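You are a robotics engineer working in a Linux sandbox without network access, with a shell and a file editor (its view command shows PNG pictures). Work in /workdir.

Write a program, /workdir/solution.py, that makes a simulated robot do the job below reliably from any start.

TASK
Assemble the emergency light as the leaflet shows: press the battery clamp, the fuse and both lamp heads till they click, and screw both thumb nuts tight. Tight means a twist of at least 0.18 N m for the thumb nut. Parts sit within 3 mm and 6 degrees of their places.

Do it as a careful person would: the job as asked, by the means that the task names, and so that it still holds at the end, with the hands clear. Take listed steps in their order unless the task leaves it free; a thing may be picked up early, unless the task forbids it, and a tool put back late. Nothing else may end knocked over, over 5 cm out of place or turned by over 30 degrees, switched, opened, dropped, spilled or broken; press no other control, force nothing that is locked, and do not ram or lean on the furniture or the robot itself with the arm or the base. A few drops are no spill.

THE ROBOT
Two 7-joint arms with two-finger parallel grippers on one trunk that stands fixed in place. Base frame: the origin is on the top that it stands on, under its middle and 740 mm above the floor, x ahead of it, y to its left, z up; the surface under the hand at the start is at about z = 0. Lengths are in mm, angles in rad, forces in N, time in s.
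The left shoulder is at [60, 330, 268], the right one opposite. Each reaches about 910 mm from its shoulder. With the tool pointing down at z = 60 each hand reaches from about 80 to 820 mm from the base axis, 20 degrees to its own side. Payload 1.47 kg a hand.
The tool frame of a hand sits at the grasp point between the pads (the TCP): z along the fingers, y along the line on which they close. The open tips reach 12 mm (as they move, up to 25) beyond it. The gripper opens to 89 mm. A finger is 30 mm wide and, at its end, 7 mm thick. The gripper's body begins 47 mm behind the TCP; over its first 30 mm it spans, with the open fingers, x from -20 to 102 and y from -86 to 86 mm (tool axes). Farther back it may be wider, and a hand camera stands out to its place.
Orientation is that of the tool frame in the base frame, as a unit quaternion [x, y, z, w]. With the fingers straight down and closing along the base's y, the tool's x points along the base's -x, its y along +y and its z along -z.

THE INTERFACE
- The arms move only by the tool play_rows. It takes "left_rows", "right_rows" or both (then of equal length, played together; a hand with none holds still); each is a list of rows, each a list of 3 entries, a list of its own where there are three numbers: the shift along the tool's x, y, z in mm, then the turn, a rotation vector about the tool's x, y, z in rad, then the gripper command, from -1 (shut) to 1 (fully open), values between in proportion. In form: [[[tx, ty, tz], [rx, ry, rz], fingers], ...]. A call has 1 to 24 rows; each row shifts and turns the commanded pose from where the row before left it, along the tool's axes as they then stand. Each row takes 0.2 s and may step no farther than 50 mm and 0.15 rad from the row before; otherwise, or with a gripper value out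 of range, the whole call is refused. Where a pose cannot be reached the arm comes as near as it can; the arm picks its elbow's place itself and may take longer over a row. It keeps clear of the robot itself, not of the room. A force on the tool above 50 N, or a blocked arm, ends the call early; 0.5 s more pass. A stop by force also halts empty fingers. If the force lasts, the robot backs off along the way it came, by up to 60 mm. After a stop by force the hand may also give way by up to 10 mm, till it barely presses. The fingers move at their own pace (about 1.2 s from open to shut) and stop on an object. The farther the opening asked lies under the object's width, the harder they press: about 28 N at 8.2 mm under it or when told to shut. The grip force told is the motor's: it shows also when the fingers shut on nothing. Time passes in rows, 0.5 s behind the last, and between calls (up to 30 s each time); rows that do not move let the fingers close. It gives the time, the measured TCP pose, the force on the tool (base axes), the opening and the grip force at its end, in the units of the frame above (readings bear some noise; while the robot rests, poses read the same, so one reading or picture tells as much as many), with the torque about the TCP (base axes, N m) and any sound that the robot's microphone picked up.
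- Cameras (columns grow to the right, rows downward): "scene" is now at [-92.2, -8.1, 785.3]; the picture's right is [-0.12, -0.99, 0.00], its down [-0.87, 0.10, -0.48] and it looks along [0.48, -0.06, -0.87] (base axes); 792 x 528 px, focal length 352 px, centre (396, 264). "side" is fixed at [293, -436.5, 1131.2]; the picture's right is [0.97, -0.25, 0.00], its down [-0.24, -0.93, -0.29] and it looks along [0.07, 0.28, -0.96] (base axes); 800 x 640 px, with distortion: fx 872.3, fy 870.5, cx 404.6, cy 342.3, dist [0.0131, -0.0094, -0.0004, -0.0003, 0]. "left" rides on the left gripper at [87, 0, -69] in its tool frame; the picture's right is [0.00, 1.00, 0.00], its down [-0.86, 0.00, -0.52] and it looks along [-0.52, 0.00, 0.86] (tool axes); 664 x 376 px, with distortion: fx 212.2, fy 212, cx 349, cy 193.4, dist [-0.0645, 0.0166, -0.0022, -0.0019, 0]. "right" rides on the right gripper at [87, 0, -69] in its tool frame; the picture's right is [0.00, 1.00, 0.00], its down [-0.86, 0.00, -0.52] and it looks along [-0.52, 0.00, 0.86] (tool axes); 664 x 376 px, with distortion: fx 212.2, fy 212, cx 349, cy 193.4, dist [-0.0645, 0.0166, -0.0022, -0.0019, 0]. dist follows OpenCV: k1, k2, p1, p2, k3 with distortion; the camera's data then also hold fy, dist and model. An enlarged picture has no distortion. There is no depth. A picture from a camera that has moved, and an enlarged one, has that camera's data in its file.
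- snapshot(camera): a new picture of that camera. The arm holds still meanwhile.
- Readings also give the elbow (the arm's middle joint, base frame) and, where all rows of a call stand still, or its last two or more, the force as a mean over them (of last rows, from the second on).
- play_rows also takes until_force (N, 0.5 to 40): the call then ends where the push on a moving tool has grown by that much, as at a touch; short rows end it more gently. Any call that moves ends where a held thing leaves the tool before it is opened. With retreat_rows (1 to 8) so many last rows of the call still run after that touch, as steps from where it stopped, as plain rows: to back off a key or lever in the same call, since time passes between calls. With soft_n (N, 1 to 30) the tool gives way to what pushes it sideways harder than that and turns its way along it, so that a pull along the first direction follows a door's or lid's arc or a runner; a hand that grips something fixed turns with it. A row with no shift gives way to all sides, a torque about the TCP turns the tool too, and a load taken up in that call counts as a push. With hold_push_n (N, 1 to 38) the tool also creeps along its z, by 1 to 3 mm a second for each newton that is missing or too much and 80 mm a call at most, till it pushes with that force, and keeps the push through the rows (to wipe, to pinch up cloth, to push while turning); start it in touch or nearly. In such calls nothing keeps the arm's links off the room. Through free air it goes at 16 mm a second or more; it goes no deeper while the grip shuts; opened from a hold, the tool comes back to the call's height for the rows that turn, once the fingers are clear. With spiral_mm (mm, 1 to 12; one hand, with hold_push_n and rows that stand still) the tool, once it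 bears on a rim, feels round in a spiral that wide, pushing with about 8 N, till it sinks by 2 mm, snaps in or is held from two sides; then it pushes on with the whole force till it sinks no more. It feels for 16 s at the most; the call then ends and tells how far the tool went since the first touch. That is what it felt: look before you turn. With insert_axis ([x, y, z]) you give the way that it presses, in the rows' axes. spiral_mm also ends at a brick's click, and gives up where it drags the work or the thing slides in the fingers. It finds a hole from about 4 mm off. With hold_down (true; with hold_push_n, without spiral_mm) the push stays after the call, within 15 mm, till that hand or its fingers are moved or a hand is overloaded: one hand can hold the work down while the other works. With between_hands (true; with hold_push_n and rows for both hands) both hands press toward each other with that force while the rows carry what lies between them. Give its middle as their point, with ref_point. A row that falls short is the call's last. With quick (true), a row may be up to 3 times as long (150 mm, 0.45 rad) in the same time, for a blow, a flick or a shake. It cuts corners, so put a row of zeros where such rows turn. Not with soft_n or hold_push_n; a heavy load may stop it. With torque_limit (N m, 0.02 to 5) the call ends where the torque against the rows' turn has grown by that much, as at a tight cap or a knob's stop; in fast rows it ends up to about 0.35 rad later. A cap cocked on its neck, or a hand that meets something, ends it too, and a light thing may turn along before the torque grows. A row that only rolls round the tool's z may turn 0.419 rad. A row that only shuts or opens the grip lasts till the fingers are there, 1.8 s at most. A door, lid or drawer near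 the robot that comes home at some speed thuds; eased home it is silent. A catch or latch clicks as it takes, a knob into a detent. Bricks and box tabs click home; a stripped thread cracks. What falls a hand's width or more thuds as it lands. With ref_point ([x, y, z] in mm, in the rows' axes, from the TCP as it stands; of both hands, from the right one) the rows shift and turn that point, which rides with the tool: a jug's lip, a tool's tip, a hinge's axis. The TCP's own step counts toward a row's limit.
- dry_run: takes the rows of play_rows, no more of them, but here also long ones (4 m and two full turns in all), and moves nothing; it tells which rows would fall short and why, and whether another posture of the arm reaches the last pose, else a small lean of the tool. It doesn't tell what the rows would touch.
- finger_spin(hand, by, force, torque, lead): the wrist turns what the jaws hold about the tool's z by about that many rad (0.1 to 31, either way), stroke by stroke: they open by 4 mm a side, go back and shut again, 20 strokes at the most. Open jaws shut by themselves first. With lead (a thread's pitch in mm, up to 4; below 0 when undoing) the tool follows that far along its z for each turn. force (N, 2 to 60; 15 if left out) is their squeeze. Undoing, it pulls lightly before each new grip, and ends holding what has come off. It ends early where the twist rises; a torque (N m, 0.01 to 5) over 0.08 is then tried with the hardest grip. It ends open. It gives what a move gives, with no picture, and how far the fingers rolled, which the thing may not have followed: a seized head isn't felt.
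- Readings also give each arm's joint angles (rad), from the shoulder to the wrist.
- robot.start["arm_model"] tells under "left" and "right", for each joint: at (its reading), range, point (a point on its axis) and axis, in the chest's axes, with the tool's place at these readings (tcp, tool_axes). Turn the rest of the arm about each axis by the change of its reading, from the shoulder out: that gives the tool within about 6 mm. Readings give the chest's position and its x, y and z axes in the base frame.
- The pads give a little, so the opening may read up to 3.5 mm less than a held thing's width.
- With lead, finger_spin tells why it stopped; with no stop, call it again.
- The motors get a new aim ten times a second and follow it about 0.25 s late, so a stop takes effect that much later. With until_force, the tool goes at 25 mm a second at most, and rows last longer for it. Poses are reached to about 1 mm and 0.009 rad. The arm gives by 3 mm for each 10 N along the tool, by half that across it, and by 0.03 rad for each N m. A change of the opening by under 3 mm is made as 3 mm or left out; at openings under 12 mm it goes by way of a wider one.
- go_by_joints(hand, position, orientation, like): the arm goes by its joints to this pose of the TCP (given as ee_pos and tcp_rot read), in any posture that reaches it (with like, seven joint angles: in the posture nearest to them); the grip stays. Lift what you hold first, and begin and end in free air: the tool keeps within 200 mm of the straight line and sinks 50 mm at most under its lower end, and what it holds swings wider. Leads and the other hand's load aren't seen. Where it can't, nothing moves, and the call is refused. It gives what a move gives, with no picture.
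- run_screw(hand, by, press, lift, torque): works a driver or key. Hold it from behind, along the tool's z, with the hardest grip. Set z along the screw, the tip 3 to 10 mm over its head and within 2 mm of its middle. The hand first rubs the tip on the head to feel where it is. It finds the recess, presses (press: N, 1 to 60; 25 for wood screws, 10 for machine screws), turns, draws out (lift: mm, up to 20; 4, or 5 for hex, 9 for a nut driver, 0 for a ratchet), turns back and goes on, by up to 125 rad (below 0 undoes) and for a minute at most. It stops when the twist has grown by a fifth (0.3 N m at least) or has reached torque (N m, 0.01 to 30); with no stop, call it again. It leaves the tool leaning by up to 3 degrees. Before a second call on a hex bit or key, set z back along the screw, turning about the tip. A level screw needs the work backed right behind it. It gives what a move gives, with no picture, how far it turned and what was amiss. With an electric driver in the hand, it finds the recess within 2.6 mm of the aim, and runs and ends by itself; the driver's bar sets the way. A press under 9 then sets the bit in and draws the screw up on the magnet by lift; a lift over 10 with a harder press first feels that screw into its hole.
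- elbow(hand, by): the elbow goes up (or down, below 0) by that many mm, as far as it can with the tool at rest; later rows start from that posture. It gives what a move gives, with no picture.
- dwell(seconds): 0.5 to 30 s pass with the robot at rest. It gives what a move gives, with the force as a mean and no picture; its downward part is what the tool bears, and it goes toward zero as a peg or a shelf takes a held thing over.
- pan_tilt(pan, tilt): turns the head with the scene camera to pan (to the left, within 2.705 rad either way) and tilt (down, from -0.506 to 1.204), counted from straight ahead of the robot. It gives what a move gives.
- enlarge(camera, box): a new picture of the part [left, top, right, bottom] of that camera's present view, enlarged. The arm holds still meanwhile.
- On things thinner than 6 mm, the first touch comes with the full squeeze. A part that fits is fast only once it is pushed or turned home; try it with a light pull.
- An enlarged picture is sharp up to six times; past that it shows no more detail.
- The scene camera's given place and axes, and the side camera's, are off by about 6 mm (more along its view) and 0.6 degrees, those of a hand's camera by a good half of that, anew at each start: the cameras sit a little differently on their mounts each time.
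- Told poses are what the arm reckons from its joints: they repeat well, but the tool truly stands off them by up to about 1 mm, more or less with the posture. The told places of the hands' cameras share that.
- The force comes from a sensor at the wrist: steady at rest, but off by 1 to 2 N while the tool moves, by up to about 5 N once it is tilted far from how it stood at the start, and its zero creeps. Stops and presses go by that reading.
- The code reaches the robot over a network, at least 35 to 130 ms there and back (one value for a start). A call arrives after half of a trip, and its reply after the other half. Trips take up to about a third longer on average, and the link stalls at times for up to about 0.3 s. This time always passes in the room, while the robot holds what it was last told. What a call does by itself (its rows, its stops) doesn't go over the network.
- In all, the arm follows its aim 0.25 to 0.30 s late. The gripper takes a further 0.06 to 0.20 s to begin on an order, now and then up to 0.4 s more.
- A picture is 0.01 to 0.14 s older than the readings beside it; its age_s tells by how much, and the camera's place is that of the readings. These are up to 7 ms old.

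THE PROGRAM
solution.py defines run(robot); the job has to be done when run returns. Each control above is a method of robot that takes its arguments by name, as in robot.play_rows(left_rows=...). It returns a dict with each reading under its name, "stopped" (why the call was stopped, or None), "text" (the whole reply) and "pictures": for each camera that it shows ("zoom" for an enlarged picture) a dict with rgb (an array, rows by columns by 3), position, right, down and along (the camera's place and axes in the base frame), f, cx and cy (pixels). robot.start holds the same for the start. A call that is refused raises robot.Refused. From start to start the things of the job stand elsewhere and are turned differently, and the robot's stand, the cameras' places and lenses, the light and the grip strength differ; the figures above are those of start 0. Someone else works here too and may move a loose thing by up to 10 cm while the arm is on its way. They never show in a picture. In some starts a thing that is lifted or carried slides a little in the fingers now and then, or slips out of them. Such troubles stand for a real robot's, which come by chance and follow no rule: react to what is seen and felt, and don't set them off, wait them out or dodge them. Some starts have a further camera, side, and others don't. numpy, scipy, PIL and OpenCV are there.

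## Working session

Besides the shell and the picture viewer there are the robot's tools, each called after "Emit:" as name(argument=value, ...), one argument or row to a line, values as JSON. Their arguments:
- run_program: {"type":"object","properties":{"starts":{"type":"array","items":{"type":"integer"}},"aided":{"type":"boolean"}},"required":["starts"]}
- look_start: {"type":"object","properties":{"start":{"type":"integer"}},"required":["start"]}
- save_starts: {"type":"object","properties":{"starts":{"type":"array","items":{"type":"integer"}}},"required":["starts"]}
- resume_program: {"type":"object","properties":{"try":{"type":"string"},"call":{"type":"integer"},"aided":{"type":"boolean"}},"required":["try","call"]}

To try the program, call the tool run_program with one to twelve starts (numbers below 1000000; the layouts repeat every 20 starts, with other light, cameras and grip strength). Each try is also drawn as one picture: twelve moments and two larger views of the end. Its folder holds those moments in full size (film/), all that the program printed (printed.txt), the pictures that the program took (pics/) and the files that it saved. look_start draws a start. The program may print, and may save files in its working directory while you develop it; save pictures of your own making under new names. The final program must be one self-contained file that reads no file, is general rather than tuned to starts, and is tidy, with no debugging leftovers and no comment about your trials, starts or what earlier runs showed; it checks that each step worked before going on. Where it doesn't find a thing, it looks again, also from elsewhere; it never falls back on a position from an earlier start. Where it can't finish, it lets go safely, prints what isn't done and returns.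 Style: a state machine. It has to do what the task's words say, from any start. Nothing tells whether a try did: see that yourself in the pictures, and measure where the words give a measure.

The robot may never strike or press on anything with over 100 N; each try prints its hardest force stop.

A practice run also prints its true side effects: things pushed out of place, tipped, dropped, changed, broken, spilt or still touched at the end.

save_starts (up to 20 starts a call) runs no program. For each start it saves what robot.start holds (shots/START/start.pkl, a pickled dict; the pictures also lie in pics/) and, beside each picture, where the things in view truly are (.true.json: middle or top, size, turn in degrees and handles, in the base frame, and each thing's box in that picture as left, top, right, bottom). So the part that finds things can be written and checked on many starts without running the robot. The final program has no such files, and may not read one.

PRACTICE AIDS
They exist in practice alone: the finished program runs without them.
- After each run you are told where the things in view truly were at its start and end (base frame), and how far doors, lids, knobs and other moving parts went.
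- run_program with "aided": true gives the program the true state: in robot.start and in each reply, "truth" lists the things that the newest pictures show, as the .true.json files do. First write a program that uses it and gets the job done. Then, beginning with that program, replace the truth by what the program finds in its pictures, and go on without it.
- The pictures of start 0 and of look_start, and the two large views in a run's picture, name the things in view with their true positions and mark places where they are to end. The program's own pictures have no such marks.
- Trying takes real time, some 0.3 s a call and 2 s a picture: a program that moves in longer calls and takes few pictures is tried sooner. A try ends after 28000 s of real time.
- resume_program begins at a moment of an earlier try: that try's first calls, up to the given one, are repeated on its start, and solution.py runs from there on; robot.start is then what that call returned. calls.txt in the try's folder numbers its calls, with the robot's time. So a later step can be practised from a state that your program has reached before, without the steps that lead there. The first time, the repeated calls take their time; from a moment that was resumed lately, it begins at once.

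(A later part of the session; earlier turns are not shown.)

```bash
cd /workdir && cat src/p20_view.py src/p25_fit.py
```

```text
# ---------------------------------------------------------------- pictures

def camera_axes(picture):
    return Rotation.from_matrix(np.array([picture["right"], picture["down"], picture["along"]], float).T).as_matrix()


class View:
    """One picture, the pose of its camera and the things known to stand in the way."""

    def __init__(self, picture, correction=None, blockers=()):
        self.rgb = np.asarray(picture["rgb"])
        self.h, self.w = self.rgb.shape[:2]
        self.told = pose(picture["position"], camera_axes(picture))
        self.T = self.told if correction is None else self.told @ correction
        self.f = np.array([picture["f"], picture.get("fy", picture["f"])], float)
        self.c = np.array([picture["cx"], picture["cy"]], float) - 0.5
        self.dist = picture.get("dist")
        self.blockers = list(blockers)
        self._smooth, self._fields = {}, {}

    @property
    def eye(self):
        return self.T[:3, 3]

    def pixels(self, Q):
        """Pixels of points given in the camera's frame."""
        z = np.maximum(Q[..., 2], 1.0)
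        x, y = Q[..., 0] / z, Q[..., 1] / z
        if self.dist is not None:
            k1, k2, p1, p2, k3 = self.dist
            r2 = np.minimum(x * x + y * y, 5.0)
            s = 1 + r2 * (k1 + r2 * (k2 + r2 * k3))
            x, y = (x * s + 2 * p1 * x * y + p2 * (r2 + 2 * x * x),
                    y * s + p1 * (r2 + 2 * y * y) + 2 * p2 * x * y)
        return np.stack([x, y], -1) * self.f + self.c

    def project(self, P):
        return self.pixels(apply(inv(self.T), P))

    def inside(self, uv, margin=2):
        return ((uv[..., 0] > margin) & (uv[..., 0] < self.w - 1 - margin)
                & (uv[..., 1] > margin) & (uv[..., 1] < self.h - 1 - margin))

    def scale(self, P):
        """Pixels per mm at a point."""
        return self.f[0] / max(20.0, float((np.asarray(P) - self.eye) @ self.T[:3, 2]))

    def smooth(self, sigma):
        if sigma not in self._smooth:
            self._smooth[sigma] = cv2.GaussianBlur(self.rgb.astype(np.float32), (0, 0), sigma)
        return self._smooth[sigma]

    def field(self, sigma):
        if sigma not in self._fields:
            self._fields[sigma] = edge_field(self.smooth(sigma), sigma)
        return self._fields[sigma]

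    def blocked(self, P, grow=1.0):
        hidden = np.zeros(len(P), bool)
        for shape, T in self.blockers:
            back = inv(T)
            hidden |= shape.hides(apply(back, P), apply(back, self.eye), grow)
        return hidden

    def edges(self, shape, T):
        """The edges of a shape at pose T that show: points (its frame), pixels, normals, weights."""
        eye = apply(inv(T), self.eye)
        P, tangent, weight = shape.edges(eye)
        world = apply(T, P)
        uv = self.project(world)
        step = self.project(apply(T, P + 0.2 * tangent)) - uv
        normal = unit(step)[:, ::-1] * (1, -1)
        keep = (weight > 0) & self.inside(uv, 4) & ((world - self.eye) @ self.T[:3, 2] > 15)
        keep &= np.linalg.norm(step, axis=1) > 0.05 * self.scale(T[:3, 3])
        k = np.flatnonzero(keep)
        k = k[~shape.hides(P[k], eye, -0.35)]
        k = k[~self.blocked(world[k])]
        return SimpleNamespace(index=k, P=P[k], uv=uv[k], normal=normal[k], weight=weight[k])

    def find_edges(self, uv, normal, reach):
        """Offset along each normal to the likeliest edge within reach pixels, and its strength."""
        if len(uv) == 0:
            return np.zeros(0), np.zeros(0)
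        step = max(0.5, reach / 12)
        n = int(math.ceil(reach / step)) + 2
        s = np.arange(-n, n + 1) * step
        image = self.smooth(1.0 if reach < 10 else 1.5)
        tangent = normal[:, ::-1] * (1, -1)
        profile = 0
        for t in (-3.0, -1.5, 0.0, 1.5, 3.0):
            at = ((uv + t * tangent)[:, None] + s[None, :, None] * normal[:, None]).astype(np.float32)
            profile = profile + cv2.remap(image, at[..., 0], at[..., 1], cv2.INTER_LINEAR,
                                          borderMode=cv2.BORDER_REPLICATE) / 5
        level = 40 + (profile[:, 2:] + profile[:, :-2]).mean(2) / 2
        g = np.linalg.norm(profile[:, 2:] - profile[:, :-2], axis=2) / (2 * step) * np.sqrt(120 / level)
        left, middle, right, s = g[:, :-2], g[:, 1:-1], g[:, 2:], s[2:-2]
        merit = np.where((middle >= left) & (middle > right), np.sqrt(middle), 0) * np.exp(-(s / reach) ** 2)
        best, rows = merit.argmax(1), np.arange(len(uv))
        a, b, c = left[rows, best], middle[rows, best], right[rows, best]
        shift = np.clip((c - a) / np.maximum(2 * (2 * b - a - c), 1e-6), -0.5, 0.5)
        return s[best] + shift * step, np.where(merit[rows, best] > 0, b, 0.0)


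def edge_field(image, sigma):
    """Direction of the colour edge at each pixel, as a doubled angle; length 1 at a clear edge."""
    gx = cv2.Sobel(image, cv2.CV_32F, 1, 0, scale=1 / 8)
    gy = cv2.Sobel(image, cv2.CV_32F, 0, 1, scale=1 / 8)
    xx, xy, yy = (gx * gx).sum(2), (gx * gy).sum(2), (gy * gy).sum(2)
    floor = ((5 + 0.06 * image.mean(2)) / (sigma + 0.7)) ** 2
    return np.dstack([xx - yy, 2 * xy]) / (xx + yy + floor)[..., None]


def doubled(normal):
    return np.stack([normal[..., 0] ** 2 - normal[..., 1] ** 2, 2 * normal[..., 0] * normal[..., 1]], -1)


def agreement(view, shape, T, moves, sigma, most=260):
    """How well the picture's edges agree with the shape at each pose T @ move (1 at best)."""
    e = view.edges(shape, T)
    if len(e.P) < 8:
        return np.zeros(len(moves))
    k = np.unique(np.linspace(0, len(e.P) - 1, most).astype(int))
    P, want, weight = e.P[k], doubled(e.normal[k]), e.weight[k]
    field, scores = view.field(sigma), []
    for part in np.array_split(inv(view.T) @ T @ moves, 1 + len(moves) // 1500):
        Q = np.einsum("mij,nj->mni", part[:, :3, :3], P) + part[:, None, :3, 3]
        uv = view.pixels(Q).astype(np.float32)
        got = cv2.remap(field, uv[..., 0], uv[..., 1], cv2.INTER_LINEAR)
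        scores.append(np.sum(got * want, -1) @ weight / weight.sum())
    return np.concatenate(scores)


def grid(spans, steps):
    """All small moves (shift, rotation vector) on a grid of the given half widths."""
    axes = [np.linspace(-s, s, 2 * int(math.ceil(s / d)) + 1) if s > 0 else np.zeros(1)
            for s, d in zip(spans, steps)]
    v = np.stack(np.meshgrid(*axes, indexing="ij"), -1).reshape(-1, 6)
    moves = np.tile(np.eye(4), (len(v), 1, 1))
    moves[:, :3, 3], moves[:, :3, :3] = v[:, :3], Rotation.from_rotvec(v[:, 3:]).as_matrix()
    return moves


def colour_match(rgb, colour):
    """Likeness (0 to 1) of pixels to a named colour, lenient to brightness and colour cast."""
    hsv = cv2.cvtColor(np.asarray(rgb, np.float32) / 255, cv2.COLOR_RGB2HSV)
    hue, sat, val = hsv[..., 0], hsv[..., 1], hsv[..., 2]

    def ramp(x, zero, one):
        return np.clip((x - zero) / (one - zero), 0, 1)

    if colour == "black":
        return ramp(sat, 0.5, 0.3) * ramp(val, 0.65, 0.45)
    if colour == "grey":
        return ramp(sat, 0.4, 0.25)
    if colour == "white":
        return ramp(sat, 0.4, 0.25) * ramp(val, 0.25, 0.45)
    if colour == "cream":
        return np.maximum(colour_match(rgb, "white"), colour_match(rgb, "yellow"))
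    middle, spread, pale = {"orange": (22, 14, 0.5), "red": (358, 16, 0.4), "yellow": (52, 18, 0.3),
                            "green": (135, 45, 0.22), "blue": (222, 20, 0.55)}[colour]
    return ramp(np.abs(wrap(hue - middle, 360)), 1.6 * spread, 0.8 * spread) * ramp(sat, pale - 0.18, pale)


def colour_at(view, thing, T):
    """How well the thing's core has its colour at pose T (1 where none of it shows)."""
    P = apply(T, thing.core)
    uv = view.project(P)
    k = view.inside(uv) & ~view.blocked(P)
    if not k.any():
        return 1.0
    u, v = np.round(uv[k]).astype(int).T
    return float(colour_match(view.smooth(1.5)[v, u][None], thing.colour).mean())


def top_view(shape, rest):
    """Points, level normals and weights of the edges that show from above, the shape lying at `rest`."""
    eye = apply(inv(rest), SKY)
    P, tangent, weight = shape.edges(eye)
    tangent = tangent @ rest[:3, :3].T
    k = np.flatnonzero((weight > 0) & ~shape.hides(P, eye, -0.35) & (np.abs(tangent[:, 2]) < 0.7))
    k = k[np.unique(np.linspace(0, len(k) - 1, 90).astype(int))]
    return apply(rest, P[k]), unit(tangent[k, :2])[:, ::-1] * (1, -1), weight[k] / weight[k].sum()


def spot(view, thing, shape, rests, region, cell, count):
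    """Guesses (score, pose), best first, for a thing that lies in a region at one of the poses `rests`,
    up to a level shift and turn: `count` for each of them. The picture is sampled every `cell` mm."""
    x0, x1, y0, y1 = region
    pad, nx, ny = int(0.75 * max(thing.box) / cell) + 12, int((x1 - x0) / cell), int((y1 - y0) / cell)
    X, Y = np.meshgrid(x0 + cell * np.arange(-pad, nx + pad), y0 + cell * np.arange(-pad, ny + pad))
    image = view.smooth(max(0.6, round(0.4 * cell * view.scale(((x0 + x1) / 2, (y0 + y1) / 2, 0)), 1)))

    @functools.lru_cache(None)
    def plan(z):
        """The edges and the thing's colour as they would lie on the level z."""
        uv = view.project(np.dstack([X, Y, np.full_like(X, z)])).astype(np.float32)
        level = cv2.remap(image, uv[..., 0], uv[..., 1], cv2.INTER_LINEAR)
        seen = cv2.erode(view.inside(uv).astype(np.uint8), np.ones((7, 7), np.uint8))
        field = edge_field(cv2.GaussianBlur(level, (0, 0), 0.9), 0.9) * seen[..., None]
        return [*cv2.split(cv2.GaussianBlur(field, (0, 0), 0.7)), colour_match(level, thing.colour)]

    def window(p, layer):
        i, j = pad + round(p[1] / cell), pad + round(p[0] / cell)
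        return plan(2 * round(p[2] / 2))[layer][i:i + ny, j:j + nx]

    guesses = []
    for rest in rests:
        P, normal, weight = top_view(shape, rest)
        period = 2 * math.pi if 0.1 < tilt_of(rest) < 3.0 else 2 * math.pi / thing.turns if thing.turns else 1e-3
        best, best_yaw = np.full((ny, nx), -1, np.float32), np.zeros((ny, nx), np.float32)
        for yaw in np.arange(0, period, min(0.2, 4 * cell / max(thing.box))):
            R = rot((0, 0, yaw))
            edge = np.zeros((ny, nx), np.float32)
            for p, want in zip((P @ R.T).tolist(), (doubled(normal @ R[:2, :2].T) * weight[:, None]).tolist()):
                edge = cv2.scaleAdd(window(p, 0), want[0], cv2.scaleAdd(window(p, 1), want[1], edge))
            core = (apply(rest, thing.core) @ R.T).tolist()
            score = edge * (0.25 + 0.75 * sum(window(p, 2) for p in core) / len(core))
            best_yaw[score > best] = yaw
            best = np.maximum(best, score)
        for _ in range(count):
            i, j = np.unravel_index(best.argmax(), best.shape)
            guesses.append((float(best[i, j]), flat(x0 + cell * j, y0 + cell * i, 0, best_yaw[i, j]) @ rest))
            cv2.circle(best, (int(j), int(i)), int(min(30, max(10, thing.size / 3)) / cell), -1, -1)
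    return sorted(guesses, key=lambda guess: -guess[0])


def fit(views, shape, T, frame, loose, start=None, reaches=(6, 4, 3)):
    """Fit a pose to the edges. It may differ from T by about `loose` (shift, turn) along and about
    the axes of `frame`. Gives the pose and the share of the shape's edges that were found,
    counting the poorer of the picture's two directions."""
    loose, local = np.maximum(np.array(loose, float), 1e-6), inv(frame) @ T
    x = np.zeros(6)
    if start is not None:
        D = inv(frame) @ start @ inv(local)
        x = np.r_[D[:3, 3], rotvec(D)]

    def at(x):
        return frame @ twist(x) @ local

    for reach in reaches:
        seen = []
        for view in views:
            e = view.edges(shape, at(x))
            offset, strength = view.find_edges(e.uv, e.normal, reach)
            k = strength > 1.8
            seen.append((view, e.P[k], e.uv[k] + offset[k, None] * e.normal[k], e.normal[k],
                         e.weight[k] * np.minimum(1, strength[k] / 6)))

        def misses(x):
            return np.concatenate([np.sum((v.project(apply(at(x), P)) - uv) * n, 1) for v, P, uv, n, _ in seen])

        weight = np.concatenate([s[4] for s in seen])
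        r = misses(x)
        J = np.stack([(misses(x + d * np.eye(6)[i]) - r) / d for i, d in enumerate([0.01] * 3 + [1e-4] * 3)], 1)
        step = np.zeros(6)
        for width in (reach / 2, reach / 3, 1.0, 1.0, 1.0):
            w = weight / (1 + ((r + J @ step) / width) ** 2) ** 2 / 8
            step = -np.linalg.solve(J.T @ (J * w[:, None]) + np.diag(loose ** -2), J.T @ (w * r) + x / loose ** 2)
        x = x + step
    found, total, count = np.zeros(2), np.zeros(2), 0
    for view in views:
        e = view.edges(shape, at(x))
        slack = 0.8 + 0.25 * view.scale(frame[:3, 3])
        offset, strength = view.find_edges(e.uv, e.normal, max(4.0, 1.6 * slack))
        near = np.clip(1.6 - np.abs(offset) / slack, 0, 1)
        weight = e.weight[:, None] * e.normal ** 2
        found += (near * np.clip((strength - 1.5) / 2, 0, 1)) @ weight
        total, count = total + weight.sum(0), count + len(offset)
    overall = found.sum() / max(total.sum(), 1e-9)
    return SimpleNamespace(T=at(x), share=float(np.min((found + 2 * overall) / (total + 2))), count=count)


def search(view, shape, T, frame, spans, size, keep=3):
    """Poses near T (within `spans` along and about the axes of `frame`) that suit the picture best."""
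    local, scale = inv(frame) @ T, view.scale(frame[:3, 3])
    lever = np.array([1, 1, 1] + [size / 2] * 3)
    spans = np.array(spans, float) * lever
    step = 2.0 / scale
    while np.prod(2 * np.ceil(spans / step) + 1) > 9000:
        step *= 1.15
    poses = [frame]
    while True:
        sigma = min((1.5, 2.5, 4.0, 6.0, 9.0, 14.0), key=lambda s: abs(s - 0.55 * step * scale))
        moves, scored = grid(spans / lever, step / lever), []
        for F in poses:
            scores = agreement(view, shape, F @ local, inv(local) @ moves @ local, sigma)
            scored += [(scores[i], F @ moves[i]) for i in np.argsort(-scores)[:40]]
        poses = []
        for _, F in sorted(scored, key=lambda s: -s[0]):
            apart = (np.abs(np.r_[D[:3, 3], rotvec(D)] * lever).max() for D in (inv(G) @ F for G in poses))
            if len(poses) < keep and all(a > 1.5 * step for a in apart):
                poses.append(F)
        if step * scale < 3.0:
            return [F @ local for F in poses]
        spans, step = np.where(spans > 0, step, 0), step / 2


def locate(view, shape, T, frame, spans, loose, size):
    """Search around T, then fit; gives the best result."""
    return max((fit([view], shape, T, frame, loose, start) for start in search(view, shape, T, frame, spans, size)),
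               key=lambda f: f.share)


def tumbled(thing, floors):
    """Poses of a thing over the origin, on floors at these heights, with every way up that it may land."""
    tilts = np.linspace(0, math.pi, 11) if thing.size < 100 else (0.0, 0.15)
    for floor, tilt in itertools.product(floors, tilts):
        spins = max(1, round(20 * math.sin(tilt) / thing.turns)) if thing.turns else 1
        for k in range(spins):
            R = rot((tilt, 0, 0)) @ rot((0, 0, 2 * math.pi * k / spins / max(1, thing.turns)))
            yield resting(thing, R, (0, 0, floor))


def spot_tumbled(view, thing, place, slack, floors, count):
    """Guesses (score, pose) for a thing that lies anyhow within `slack` mm of a place."""
    x, y = place
    return spot(view, thing, thing.whole, tumbled(thing, floors), (x - slack, x + slack, y - slack, y + slack),
                min(4.0, max(thing.box) / 22), count)


def recognise(views, thing, guesses):
    """Of guesses at a thing's pose, refine the best with several views. Gives how sure that is (0 to 1)
    and the pose."""

    def refined(T, reaches):
        found = fit(views, thing.whole, T, pose(apply(T, thing.middle)), (8, 8, 15, 0.3, 0.3, 0.3), reaches=reaches)
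        colour = np.mean([colour_at(view, thing, found.T) for view in views])
        shown = 1 - np.mean([view.blocked(apply(found.T, thing.whole.points), -1.0) for view in views])
        sure = found.share * min(1.0, 0.4 + colour) * min(1.0, 1.7 * shown, found.count / 60)
        return sure * (lowest(thing, found.T) > -3), found.T

    results = []
    for _, T in sorted(guesses, key=lambda guess: -guess[0])[:20]:
        ray = unit(views[0].eye - apply(T, thing.middle))
        moves = np.array([inv(T) @ pose(ray * rise) @ T for rise in np.arange(-20, 30, 1.5)])
        depth = sum(agreement(view, thing.whole, T, moves, 4.0) for view in views[1:])
        results.append(refined(T @ moves[depth.argmax()] if views[1:] else T, (14, 10, 8, 6)))
    results.sort(key=lambda result: -result[0])
    return max((refined(T, (8, 6, 4, 3)) for _, T in results[:5]), key=lambda result: result[0])


class BareTable:
    """Where a view shows nothing but the table top, leaving aside things (as points) that are known."""

    CELL = 4.0

    def __init__(self, view, known):
        self.places = lattice(np.arange(0, 720, self.CELL), np.arange(-600, 600, self.CELL), (0,))
        self.places = self.places.reshape(round(720 / self.CELL), -1, 3)
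        uv = view.project(self.places).astype(np.float32)
        rgb = cv2.remap(view.smooth(1.0), uv[..., 0], uv[..., 1], cv2.INTER_LINEAR) + 1
        tint = rgb / rgb.sum(2, keepdims=True)
        self.ahead = (np.abs(self.places[..., 0] - 280) < 35) & (np.abs(self.places[..., 1]) < 110)
        self.bare = np.linalg.norm(tint - np.median(tint[self.ahead], 0), axis=2) < 0.06
        for points in known:
            shadow = points + (points - view.eye) * (points[:, 2] / (view.eye[2] - points[:, 2]))[:, None]
            mask = np.zeros(self.bare.shape, np.uint8)
            cv2.fillConvexPoly(mask, cv2.convexHull(np.stack(self.cells(shadow)[::-1], 1).astype(np.int32)), 1)
            self.bare |= cv2.dilate(mask, np.ones((9, 9), np.uint8)) > 0
        self.bare = cv2.medianBlur(self.bare.astype(np.uint8), 3)

    def cells(self, points):
        index = np.round((points[:, :2] - self.places[0, 0, :2]) / self.CELL).astype(int)
        return tuple(np.clip(index, 0, np.array(self.places.shape[:2]) - 1).T)

    def under(self, points):
        return bool(self.bare[self.cells(points)].all())

    def widest(self, avoid):
        """The place straight ahead of the robot that is farthest from all things and from the points."""
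        bare = self.bare.copy()
        bare[self.cells(avoid)] = 0
        room = cv2.distanceTransform(bare, cv2.DIST_L2, 5)
        return self.places[self.ahead][room[self.ahead].argmax()]


def calibrate(views, poses):
    """Where a hand's camera truly sits, from views of the housing (seen at `poses`) from all round.
    Gives the correction to the camera's told pose, the housing's pose and the share of edges that fit."""
    loose = np.array([6, 6, 6, 0.02, 0.02, 0.02, 10, 10, 0.5, 0.002, 0.002, 0.05])
    T0, x = flat(*poses[0][:2, 3], 0, yaw_of(poses[0])), np.zeros(12)
    for reach in (3, 5, 3):
        seen = []
        for view, T in zip(views, poses):
            e = view.edges(HOUSING.shape, T)
            offset, strength = view.find_edges(e.uv, e.normal, reach)
            k = strength > 2.5
            seen.append((view, e.P[k], e.uv[k] + offset[k, None] * e.normal[k], e.normal[k], np.sqrt(e.weight[k])))

        def misses(x):
            return np.concatenate([
                w * np.sum((v.pixels(apply(inv(v.told @ twist(x[:6])) @ T0 @ twist(x[6:]), P)) - uv) * n, 1)
                for v, P, uv, n, w in seen])

        for width in (10.0, 1.0):
            x = least_squares(lambda x: np.r_[misses(x) / 4, x / loose], x, x_scale=loose,
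                              loss="soft_l1", f_scale=width / 4).x
        poses = [T0 @ twist(x[6:])] * len(views)
        for view in views:
            view.T = view.told @ twist(x[:6])
    return twist(x[:6]), poses[0], float(np.mean(np.abs(misses(x)) < 1.5))
```

```bash
cd /workdir && cat src/p30_hand.py src/p35_plan.py
```

```text
# ---------------------------------------------------------------- arms

OPEN_GAP = 88.9
DOWN = np.diag([-1.0, 1.0, -1.0])
STIFFNESS = 3.3     # N per mm along the tool
SIDE_GIVE = 0.15    # mm per N across it
LIGHT_PUSH = 9.0
DRIFT = 0.6         # mm that the tool moves outward for each mm that the arm gives upward


class Trouble(Exception):
    """A step did not go as it should."""


def tip_reach(gap):
    """How far the finger tips stand beyond the TCP at an opening (they swing on 55 mm links)."""
    return math.sqrt(55.0 ** 2 - (gap / 2 - 9.0) ** 2) - 30.0


def gripper_shape(gap):
    """What the gripper hides from its own camera."""
    s, tip = Shape(), tip_reach(gap)
    for k in (-1, 1):
        s.solid(0, k * (gap / 2 + 4.6), tip - 16, tip, 24, 7)
        s.solid(0, k * (gap / 2 + 7.1), tip - 45, tip - 12, 31, 12)
        s.solid(0, k * (gap / 2 + 31), -70, tip - 36, 40, 60)
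    s.solid(0, 0, -120, -47, 80, 150)
    return s


@functools.lru_cache(None)
def gripper_hull(gap):
    """The room that the gripper, its camera and the wrist take up."""
    s, tip = Shape(5.0), tip_reach(gap)
    for k in (-1, 1):
        s.box(0, k * (gap / 2 + 3.5), tip - 14, tip, 30, 7)
        s.box(0, k * (gap / 2 + 6.5), tip - 45, tip - 14, 30, 13)
        s.box(0, k * (gap / 2 + 23), -47, tip - 38, 40, 36)
    s.box(41, 0, -77, -47, 122, 140)
    s.box(0, 0, -260, -77, 84, 130)
    return s


def pointing_down(x, y, z, yaw, lean=0.0):
    """Tool pose with the fingers down. At yaw 0 the camera is on the robot's side; a lean lifts the camera."""
    return pose((x, y, z), rot((0, 0, yaw)) @ rot((0, lean, 0)) @ DOWN)


def heading(T):
    """The yaw of a tool pose."""
    return math.atan2(-T[0, 1], T[1, 1])


def lean_of(T):
    return math.atan2(T[2, 0], -T[2, 2])


class Kinematics:
    """Arm model, to choose postures that keep the elbow up and away from the walls beside the table."""

    def __init__(self, start, side):
        model = start["arm_model"][side]
        chest = np.array(start["chest position"], float)
        self.zero, self.range = np.array(model["at"]), np.array(model["range"])
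        self.points, self.axes = np.array(model["point"]) + chest, unit(np.array(model["axis"]))
        self.tool = pose(np.array(model["tcp"]) + chest, np.array(model["tool_axes"]).T)
        self.shoulder = self.points[0, :2]
        self.sense = float(np.sign(self.axes[0, 2]))

    def forward(self, q):
        T = np.eye(4)
        for point, axis, angle in zip(self.points, self.axes, q - self.zero):
            R = rot(axis * angle)
            T = T @ pose(point - R @ point, R)
        return T @ self.tool

    def reach(self, T):
        return float(np.linalg.norm(T[:2, 3] - self.shoulder))

    def solve(self, T, spare=0.0):
        """Joint angles for a pose with the arm in an upright plane, or None if it is out of reach.
        With spare=1 the joints keep some room for corrections."""
        margin = 0.02 + spare * np.array([0.1, 0.1, 0.1, 0.07, 0.1, 0.1, 0.2])
        low, high = self.range[:, 0] + margin, self.range[:, 1] - margin
        low[2], high[2], low[3] = -0.1, 0.1, 0.58 + 0.2 * spare
        offset = T[:2, 3] - self.shoulder
        bearing = self.sense * math.atan2(offset[1], offset[0])

        def miss(q):
            got = self.forward(q)
            return np.r_[(got[:3, 3] - T[:3, 3]) / 100, rotvec(got[:3, :3] @ T[:3, :3].T), 0.01 * q[2]]

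        guess = [bearing, -0.1, 0, 2.2, 0, 0.9, wrap(bearing - self.sense * (heading(T) + math.pi))]
        q = least_squares(miss, np.clip(guess, low, high), bounds=(low, high), max_nfev=60).x
        return q if np.abs(miss(q)[:6]).max() < 0.005 else None


class Hand:
    """One arm with its gripper and camera. It keeps track of the commanded pose."""

    def __init__(self, robot, side, latest):
        self.robot, self.side, self.latest = robot, side, latest
        self.arm = Kinematics(robot.start, side)
        self.lens = View(robot.start["pictures"][side])
        self.mount = inv(self.pose) @ self.lens.told
        self.correction = None
        self.aim, self.fingers = self.pose, 1.0
        self.tare, self.clicks = np.zeros(3), 0

    def reading(self, name):
        return self.latest[self.side + "_" + name]

    @property
    def pose(self):
        return pose(self.reading("ee_pos"), Rotation.from_quat(self.reading("tcp_rot")).as_matrix())

    @property
    def gap(self):
        return float(self.reading("finger_gap"))

    @property
    def load(self):
        return np.array(self.reading("wrist_force"), float) - self.tare

    def call(self, control, **arguments):
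        """Use a control of the robot and take in its reply. Gives the reason if it stopped early."""
        reply = getattr(self.robot, control)(**arguments)
        self.latest.update(reply)
        self.clicks += bool(re.search(r"heard:.*(snap|click)", reply["text"]))
        return reply["stopped"]

    def play(self, poses, **options):
        """Go through poses, one a row. Gives the reason if the robot stopped early."""
        for first in range(0, len(poses), 24):
            rows, way = [], [self.aim] + poses[first:first + 24]
            for before, after in zip(way, way[1:]):
                step = inv(before) @ after
                rows.append([step[:3, 3].tolist(), rotvec(step).tolist(), self.fingers])
            stopped = self.call("play_rows", **{self.side + "_rows": rows}, **options)
            self.aim = way[-1]
            if stopped:
                self.aim = self.pose
                if "row's line" in stopped:
                    along = unit(way[-1][:3, 3] - way[0][:3, 3])
                    gone = (self.aim[:3, 3] - way[0][:3, 3]) @ along
                    nearest = min(way, key=lambda T: np.linalg.norm(T[:3, 3] - self.aim[:3, 3]))
                    self.aim = pose(way[0][:3, 3] + gone * along, nearest[:3, :3])
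                return stopped
        return None

    def line(self, T, pace, ease=True):
        """Poses along a straight way to T, at most `pace` mm apart, slow at both ends."""
        shift, turn = T[:3, 3] - self.aim[:3, 3], rotvec(T[:3, :3] @ self.aim[:3, :3].T)
        rows = max(np.linalg.norm(shift) / pace, np.linalg.norm(turn) / 0.13, 1e-3)
        steps = np.ones(int(math.ceil(rows)))
        if ease:
            steps = np.r_[0.4, steps[1:], 0.5, 0.2, 0.05] if rows > 1 else np.array([0.6, 0.3, 0.1])
        return [pose(self.aim[:3, 3] + s * shift, rot(s * turn) @ self.aim[:3, :3])
                for s in np.cumsum(steps) / steps.sum()]

    def move(self, T, pace=30.0, **options):
        stopped = self.play(self.line(T, pace), **options)
        if stopped:
            raise Trouble(stopped)

    def creep(self, T):
        """A slow move near things, which must not touch anything."""
        self.move(T, 5.0, until_force=5)

    def rise(self, height):
        """Go straight up to that height, slowly at first."""
        gain = height - self.aim[2, 3]
        if gain > 0.5:
            self.move(raised(self.aim, min(gain, 24)), 6.0)
        if gain > 24:
            self.move(raised(self.aim, gain - 24))

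    def travel(self, T, q=None, splits=2):
        """A long move through free air that ends in a tidy posture; in stages if it is refused as a whole."""
        q = self.arm.solve(T) if q is None else q
        if q is None:
            raise Trouble("the %s hand cannot reach %s" % (self.side, T[:3, 3].round()))
        try:
            stopped = self.call("go_by_joints", hand=self.side, position=T[:3, 3].tolist(), like=q.tolist(),
                                orientation=Rotation.from_matrix(T[:3, :3]).as_quat().tolist())
        except self.robot.Refused:
            if not splits:
                raise
            between = (np.array(self.reading("joint angles")) + q) / 2
            halfway = self.arm.forward(between)
            halfway[2, 3] = max(halfway[2, 3], T[2, 3] + 30, self.aim[2, 3] + 30)
            self.travel(halfway, between, splits - 1)
            return self.travel(T, q, splits - 1)
        self.aim = self.pose if stopped else T
        if stopped:
            raise Trouble(stopped)
        self.play([T])

    def set_gap(self, gap):
        self.fingers = float(np.clip(2 * gap / OPEN_GAP - 1, -1, 1))
        self.play([self.aim])

    def press(self, home, depth, force, near):
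        """Go down in small steps toward the pose `home`, and up to `depth` mm past it, till the tool pushes
        with `force` or a click is heard. More than `near` mm above home it pushes only lightly. The arm's
        bending is made up for and the tool yields to side forces, so that a part follows its lead-in.
        Ends without load and gives the height above home that it reached."""
        self.tare, clicks = self.tare + self.load, self.clicks
        outward = unit(home[:2, 3] - self.arm.shoulder)
        wanted, trim, z = home[:2, 3], self.aim[:2, 3] - home[:2, 3], self.aim[2, 3]
        for _ in range(70):
            at, load = self.pose[:3, 3], self.load
            height = at[2] - home[2, 3]
            most = force if height < near else min(force, LIGHT_PUSH)
            if height < -depth or load[2] > most - 1 or self.clicks > clicks:
                break
            side = SIDE_GIVE * load[:2] * (np.linalg.norm(load[:2]) > 1.0)
            trim = np.clip(trim + 0.5 * (wanted - at[:2] + side), -5, 5)
            wanted = wanted + 0.5 * side
            z -= np.clip((most - load[2]) / STIFFNESS, 0.8, 2.0 if load[2] > 5 else 1.5)
            bend = max(0.0, at[2] - z) if load[2] > 2.0 else 0.0
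            if self.play([pose(np.r_[home[:2, 3] + trim - DRIFT * bend * outward, z], home[:3, :3])]):
                break
        reached = self.pose[:3, 3]
        self.play(self.line(pose(reached, home[:3, :3]), 5.0, ease=False))
        return reached[2] - home[2, 3]

    def look(self, points, margin=0.0):
        """An enlarged picture that takes in these points and a margin (mm) around them."""
        self.lens.T = self.pose @ self.mount @ (np.eye(4) if self.correction is None else self.correction)
        points = np.atleast_2d(points)
        uv = self.lens.project(points)
        size = np.array([self.lens.w, self.lens.h], float)
        pad = margin * max(self.lens.scale(p) for p in points)
        low, high = np.clip(uv.min(0) - pad, 0, size), np.clip(uv.max(0) + pad, 0, size)
        half = size / 2 * np.clip(((high - low) / size).max(), 1 / 6, 0.999)
        middle = np.clip((low + high) / 2, half, size - half)
        self.call("enlarge", camera=self.side, box=np.r_[middle - half, middle + half].tolist())
        picture = self.latest["pictures"]["zoom"]
        tool = pose(self.pose[:3, 3], camera_axes(picture) @ self.mount[:3, :3].T)
        view = View(dict(picture, position=apply(tool, self.mount[:3, 3])), self.correction)
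        view.tool = tool
        view.blockers.append((gripper_shape(self.gap), view.tool))
        return view


# ---------------------------------------------------------------- grips

CLEAR = 105.0           # a carried part's lowest point stays this high, over everything on the table
PARKS = {"right": pointing_down(300, -440, 300, -math.pi / 2), "left": pointing_down(300, 440, 300, math.pi)}
LEANS = (0.0, 0.3, 0.45, 0.6)
STEEP = (-0.15, 0.5)    # leans at which only the fingers come near the things round a part
SLANT = (-0.6, 1.22)    # leans that are possible over bare table
SEATING = (-0.45, 0.65)  # leans at which a part can be pushed in
LEDGE = (-40, -10, 53)  # the end of the battery clamp, from which a fuse can be taken with a nearly level tool


def grip_on(thing, flip=0.0, lean=0.0):
    """The usual grip: the tool's pose in the thing's frame. With a lean, the tips go no deeper for it."""
    lift, pair = 14 * math.sin(lean), thing.grips[0]
    tips = flat(*pair.T[:2, 3], thing.top - thing.depth + lift, flip) @ pointing_down(-0.7 * lift, 0, 0, 0, lean)
    return tips @ pose((0, 0, -tip_reach(pair.width)))


def fouls(tool, gap, shape, T, grow=1.5):
    """Whether a gripper that comes straight down to this pose would meet a shape at T."""
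    hull, between = gripper_hull(gap), inv(T) @ tool
    return (shape.hides(apply(between, hull.points), apply(inv(T), tool[:3, 3] + SKY), grow).any()
            or hull.hides(apply(inv(between), shape.points), apply(inv(tool), tool[:3, 3] - SKY), grow).any())


def spins(thing, T):
    """The poses in which a thing at T looks the same; a round one lying down has its y level."""
    if thing.turns:
        return [T @ flat(0, 0, 0, k * math.pi) for k in range(thing.turns)]
    if math.sin(tilt_of(T)) > 0.3:
        return [T @ flat(0, 0, 0, math.atan2(T[2, 1], T[2, 0]) + k * math.pi) for k in range(2)]
    return [T @ flat(0, 0, 0, k * math.pi / 2) for k in range(4)]


class Planner:
    """Chooses the hand and the grip for a part. A plan tells the hand, the part's pose, the grip (the tool's
    pose in the part's frame), its width, and the target: the pose that the part is to be brought to."""

    def __init__(self, hands, thing, seat, assembly, housing):
        self.hands, self.thing, self.assembly, self.housing = list(hands), thing, assembly, housing
        self.seats = spins(thing, seat)
        self.table = self.bench = self.variant = None

    @staticmethod
    def reaches(hand, tool, T):
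        """Whether the hand reaches a pose, and the pose above it at which a part from T is clear."""
        other = PARKS["left" if hand.side == "right" else "right"]
        return (hand.arm.reach(tool) < 725 and np.linalg.norm(tool[:2, 3] - other[:2, 3]) > 220
                and all(hand.arm.solve(raised(tool, up), 1) is not None for up in (0, CLEAR - T[2, 3])))

    def easiest(self, hand, poses, grip):
        """The cost of holding the part at the easiest of some poses, and that pose."""

        def cost(T):
            tool = T @ grip
            return (0.3 * abs(wrap(heading(tool) + 2.0)) + max(0.0, hand.arm.reach(tool) - 600) / 50
                    + 5 * fouls(tool, self.thing.grips[0].width, self.assembly, self.housing))

        return next(((cost(T), T) for T in sorted(poses, key=cost) if self.reaches(hand, T @ grip, T)),
                    (math.inf, None))

    def usual(self, part):
        """The plan with the usual grip that has both an upright part and its seat best within reach."""
        thing = self.thing
        for lean in LEANS:
            plans = []
            for hand, flip in itertools.product(self.hands, (0.0, math.pi) if thing.turns == 1 else (0.0,)):
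                grip = grip_on(thing, flip, lean)
                pick, T = self.easiest(hand, spins(thing, part), grip)
                place, seat = self.easiest(hand, self.seats if thing.turns else self.seats[::2], grip)
                plans.append(SimpleNamespace(cost=pick + place + 0.5 * (hand.side == "left"), hand=hand, part=T,
                                             grip=grip, width=thing.grips[0].width, target=seat, seats=True))
            plan = min(plans, key=lambda plan: plan.cost)
            if plan.cost < math.inf:
                return plan
        raise Trouble("no hand reaches both the %s and its seat" % thing.name)

    def salvage(self, part, table, variant):
        """The first of the moves that set a fallen part upright: at once, by way of its side, or after it
        was laid on the bare table where a leaning tool has room. Another `variant` prefers another grip."""
        self.table, self.variant = table, variant
        self.bench = table.widest(apply(self.housing, self.assembly.points))
        if self.thing is FUSE:
            self.bench = apply(self.housing, LEDGE * np.array([1, np.sign(self.housing[0, 1]), 1]))
        moved = self.transfers(part, self.on_bench(spins(self.thing, part)[0][2, :3]))
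        plan = self.advance(part) or next((plan for plan in moved if self.advance(plan.target)), None)
        if plan is None:
            raise Trouble("no grip suits the %s as it lies" % self.thing.name)
        return plan

    def advance(self, part):
        """A plan that sets the part upright, or else on its side such that the next move can."""
        ends = self.seats if self.thing in (FUSE, PLUNGER, LAMP, COVER) else self.on_bench((0, 0, 1))
        sides = self.on_bench((0, -1, -0.15) if self.thing is BOARD else (1, 0, 0))
        halfway = (plan for plan in self.transfers(part, sides) if any(self.transfers(plan.target, ends)))
        return next(itertools.chain(self.transfers(part, ends), halfway), None)

    def on_bench(self, up):
        """Poses on the bare table with this direction of the part upward, turned all ways."""
        R = Rotation.align_vectors([(0, 0, 1)], [up])[0].as_matrix()
        yaws = yaw_of(self.housing) + np.arange(12) * math.pi / 6
        return [resting(self.thing, rot((0, 0, yaw)) @ R, self.bench) for yaw in yaws]

    def transfers(self, part, targets):
        """Plans that bring the part in one move to targets that all have the same side up: one a target."""
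        done = set()
        for _, T, pair, grip in sorted(self.closings(part, targets), key=lambda way: way[0]):
            grips = [G for G in self.pad_places(pair, grip, (T, targets[0])) if self.has_room(T, G, pair.width)]
            for hand in (hand for hand in self.hands if grips and self.reaches(hand, T @ grips[0], T)):
                for k, target in enumerate(targets):
                    G = next((G for G in grips if k not in done and self.has_room(target, G, pair.width)), None)
                    if G is not None and self.reaches(hand, target @ G, target):
                        done.add(k)
                        yield SimpleNamespace(hand=hand, part=T, grip=G, width=pair.width, target=target,
                                              seats=targets is self.seats)

    def closings(self, part, targets):
        """Ways (cost, pose of the part, faces, grip) to close on a part so that the tool leans within
        bounds, both where the part lies and at the targets."""
        (low, high), care = (SEATING, 12.0) if targets is self.seats else (SLANT, 0.5)
        for T, pair, flip in itertools.product(spins(self.thing, part), self.thing.grips, (0.0, math.pi)):
            now, then = (end @ pair.T @ pointing_down(0, 0, 0, flip) for end in (T, targets[0]))
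            change = wrap(lean_of(then) - lean_of(now))
            least, most = max(SLANT[0], low - change), min(SLANT[1] + 0.23 * (T[2, 3] > 45), high - change)
            if abs(now[2, 1]) < 0.55 and abs(then[2, 1]) < 0.2 and least < most:
                margin = min(0.06, (most - least) / 2)
                for lean in np.unique(np.clip(np.arange(-0.6, 1.5, 0.15), least + margin, most - margin).round(3)):
                    grip = pair.T @ pointing_down(0, 0, 0, flip, lean - lean_of(now))
                    handy = math.cos(heading(T @ grip) + 2.0 + 2.4 * self.variant)
                    yield lean ** 2 + care * (lean + change) ** 2 + 2 * now[2, 1] ** 2 - handy / 8, T, pair, grip

    def pad_places(self, pair, grip, ends):
        """Shifts of the grip, best first, with which the pads cover much of the faces and clear the floor."""
        tip, shifts = tip_reach(pair.width), lattice(np.arange(-22, 23), (0,), np.arange(-40, 10, 0.7))
        P = apply(inv(grip) @ pair.T, pair.points) - shifts[:, None]
        covered = (np.abs(P[..., 0]) < 14.5) & (P[..., 2] < tip) & (P[..., 2] > tip - 26)
        good = covered.mean(1) > min(0.3, 120 / pair.area)
        for T in ends:
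            tool, floor = T @ grip, lowest(self.thing, T)
            low = apply(tool, gripper_hull(pair.width).points)[:, 2].min() + shifts @ tool[2, :3]
            good &= low > (max(0.0, floor) + 1.2 if floor < 10 else 8)
        merit = np.mean(covered * (1 - np.abs(P[..., 0]) / 30), 1) - 0.005 * np.abs(shifts[:, 2] + tip - 11)
        chosen = []
        for k in np.flatnonzero(good)[np.argsort(-merit[good])]:
            if all(math.hypot(*(shifts[k] - other) * (0.35, 0, 1)) > 1 + 0.1 * len(chosen) for other in chosen):
                chosen.append(shifts[k])
        return [grip @ pose(shift) for shift in chosen]

    def has_room(self, T, grip, width):
        tool, gap = T @ grip, width + 8
        hull = apply(tool, gripper_hull(gap).points)
        return ((STEEP[0] < lean_of(tool) < STEEP[1] or self.table.under(hull[hull[:, 2] < 68]))
                and not fouls(tool, gap, self.assembly, self.housing, 0.5)
                and not fouls(tool, gap, self.thing.whole, T, 0.0))
```

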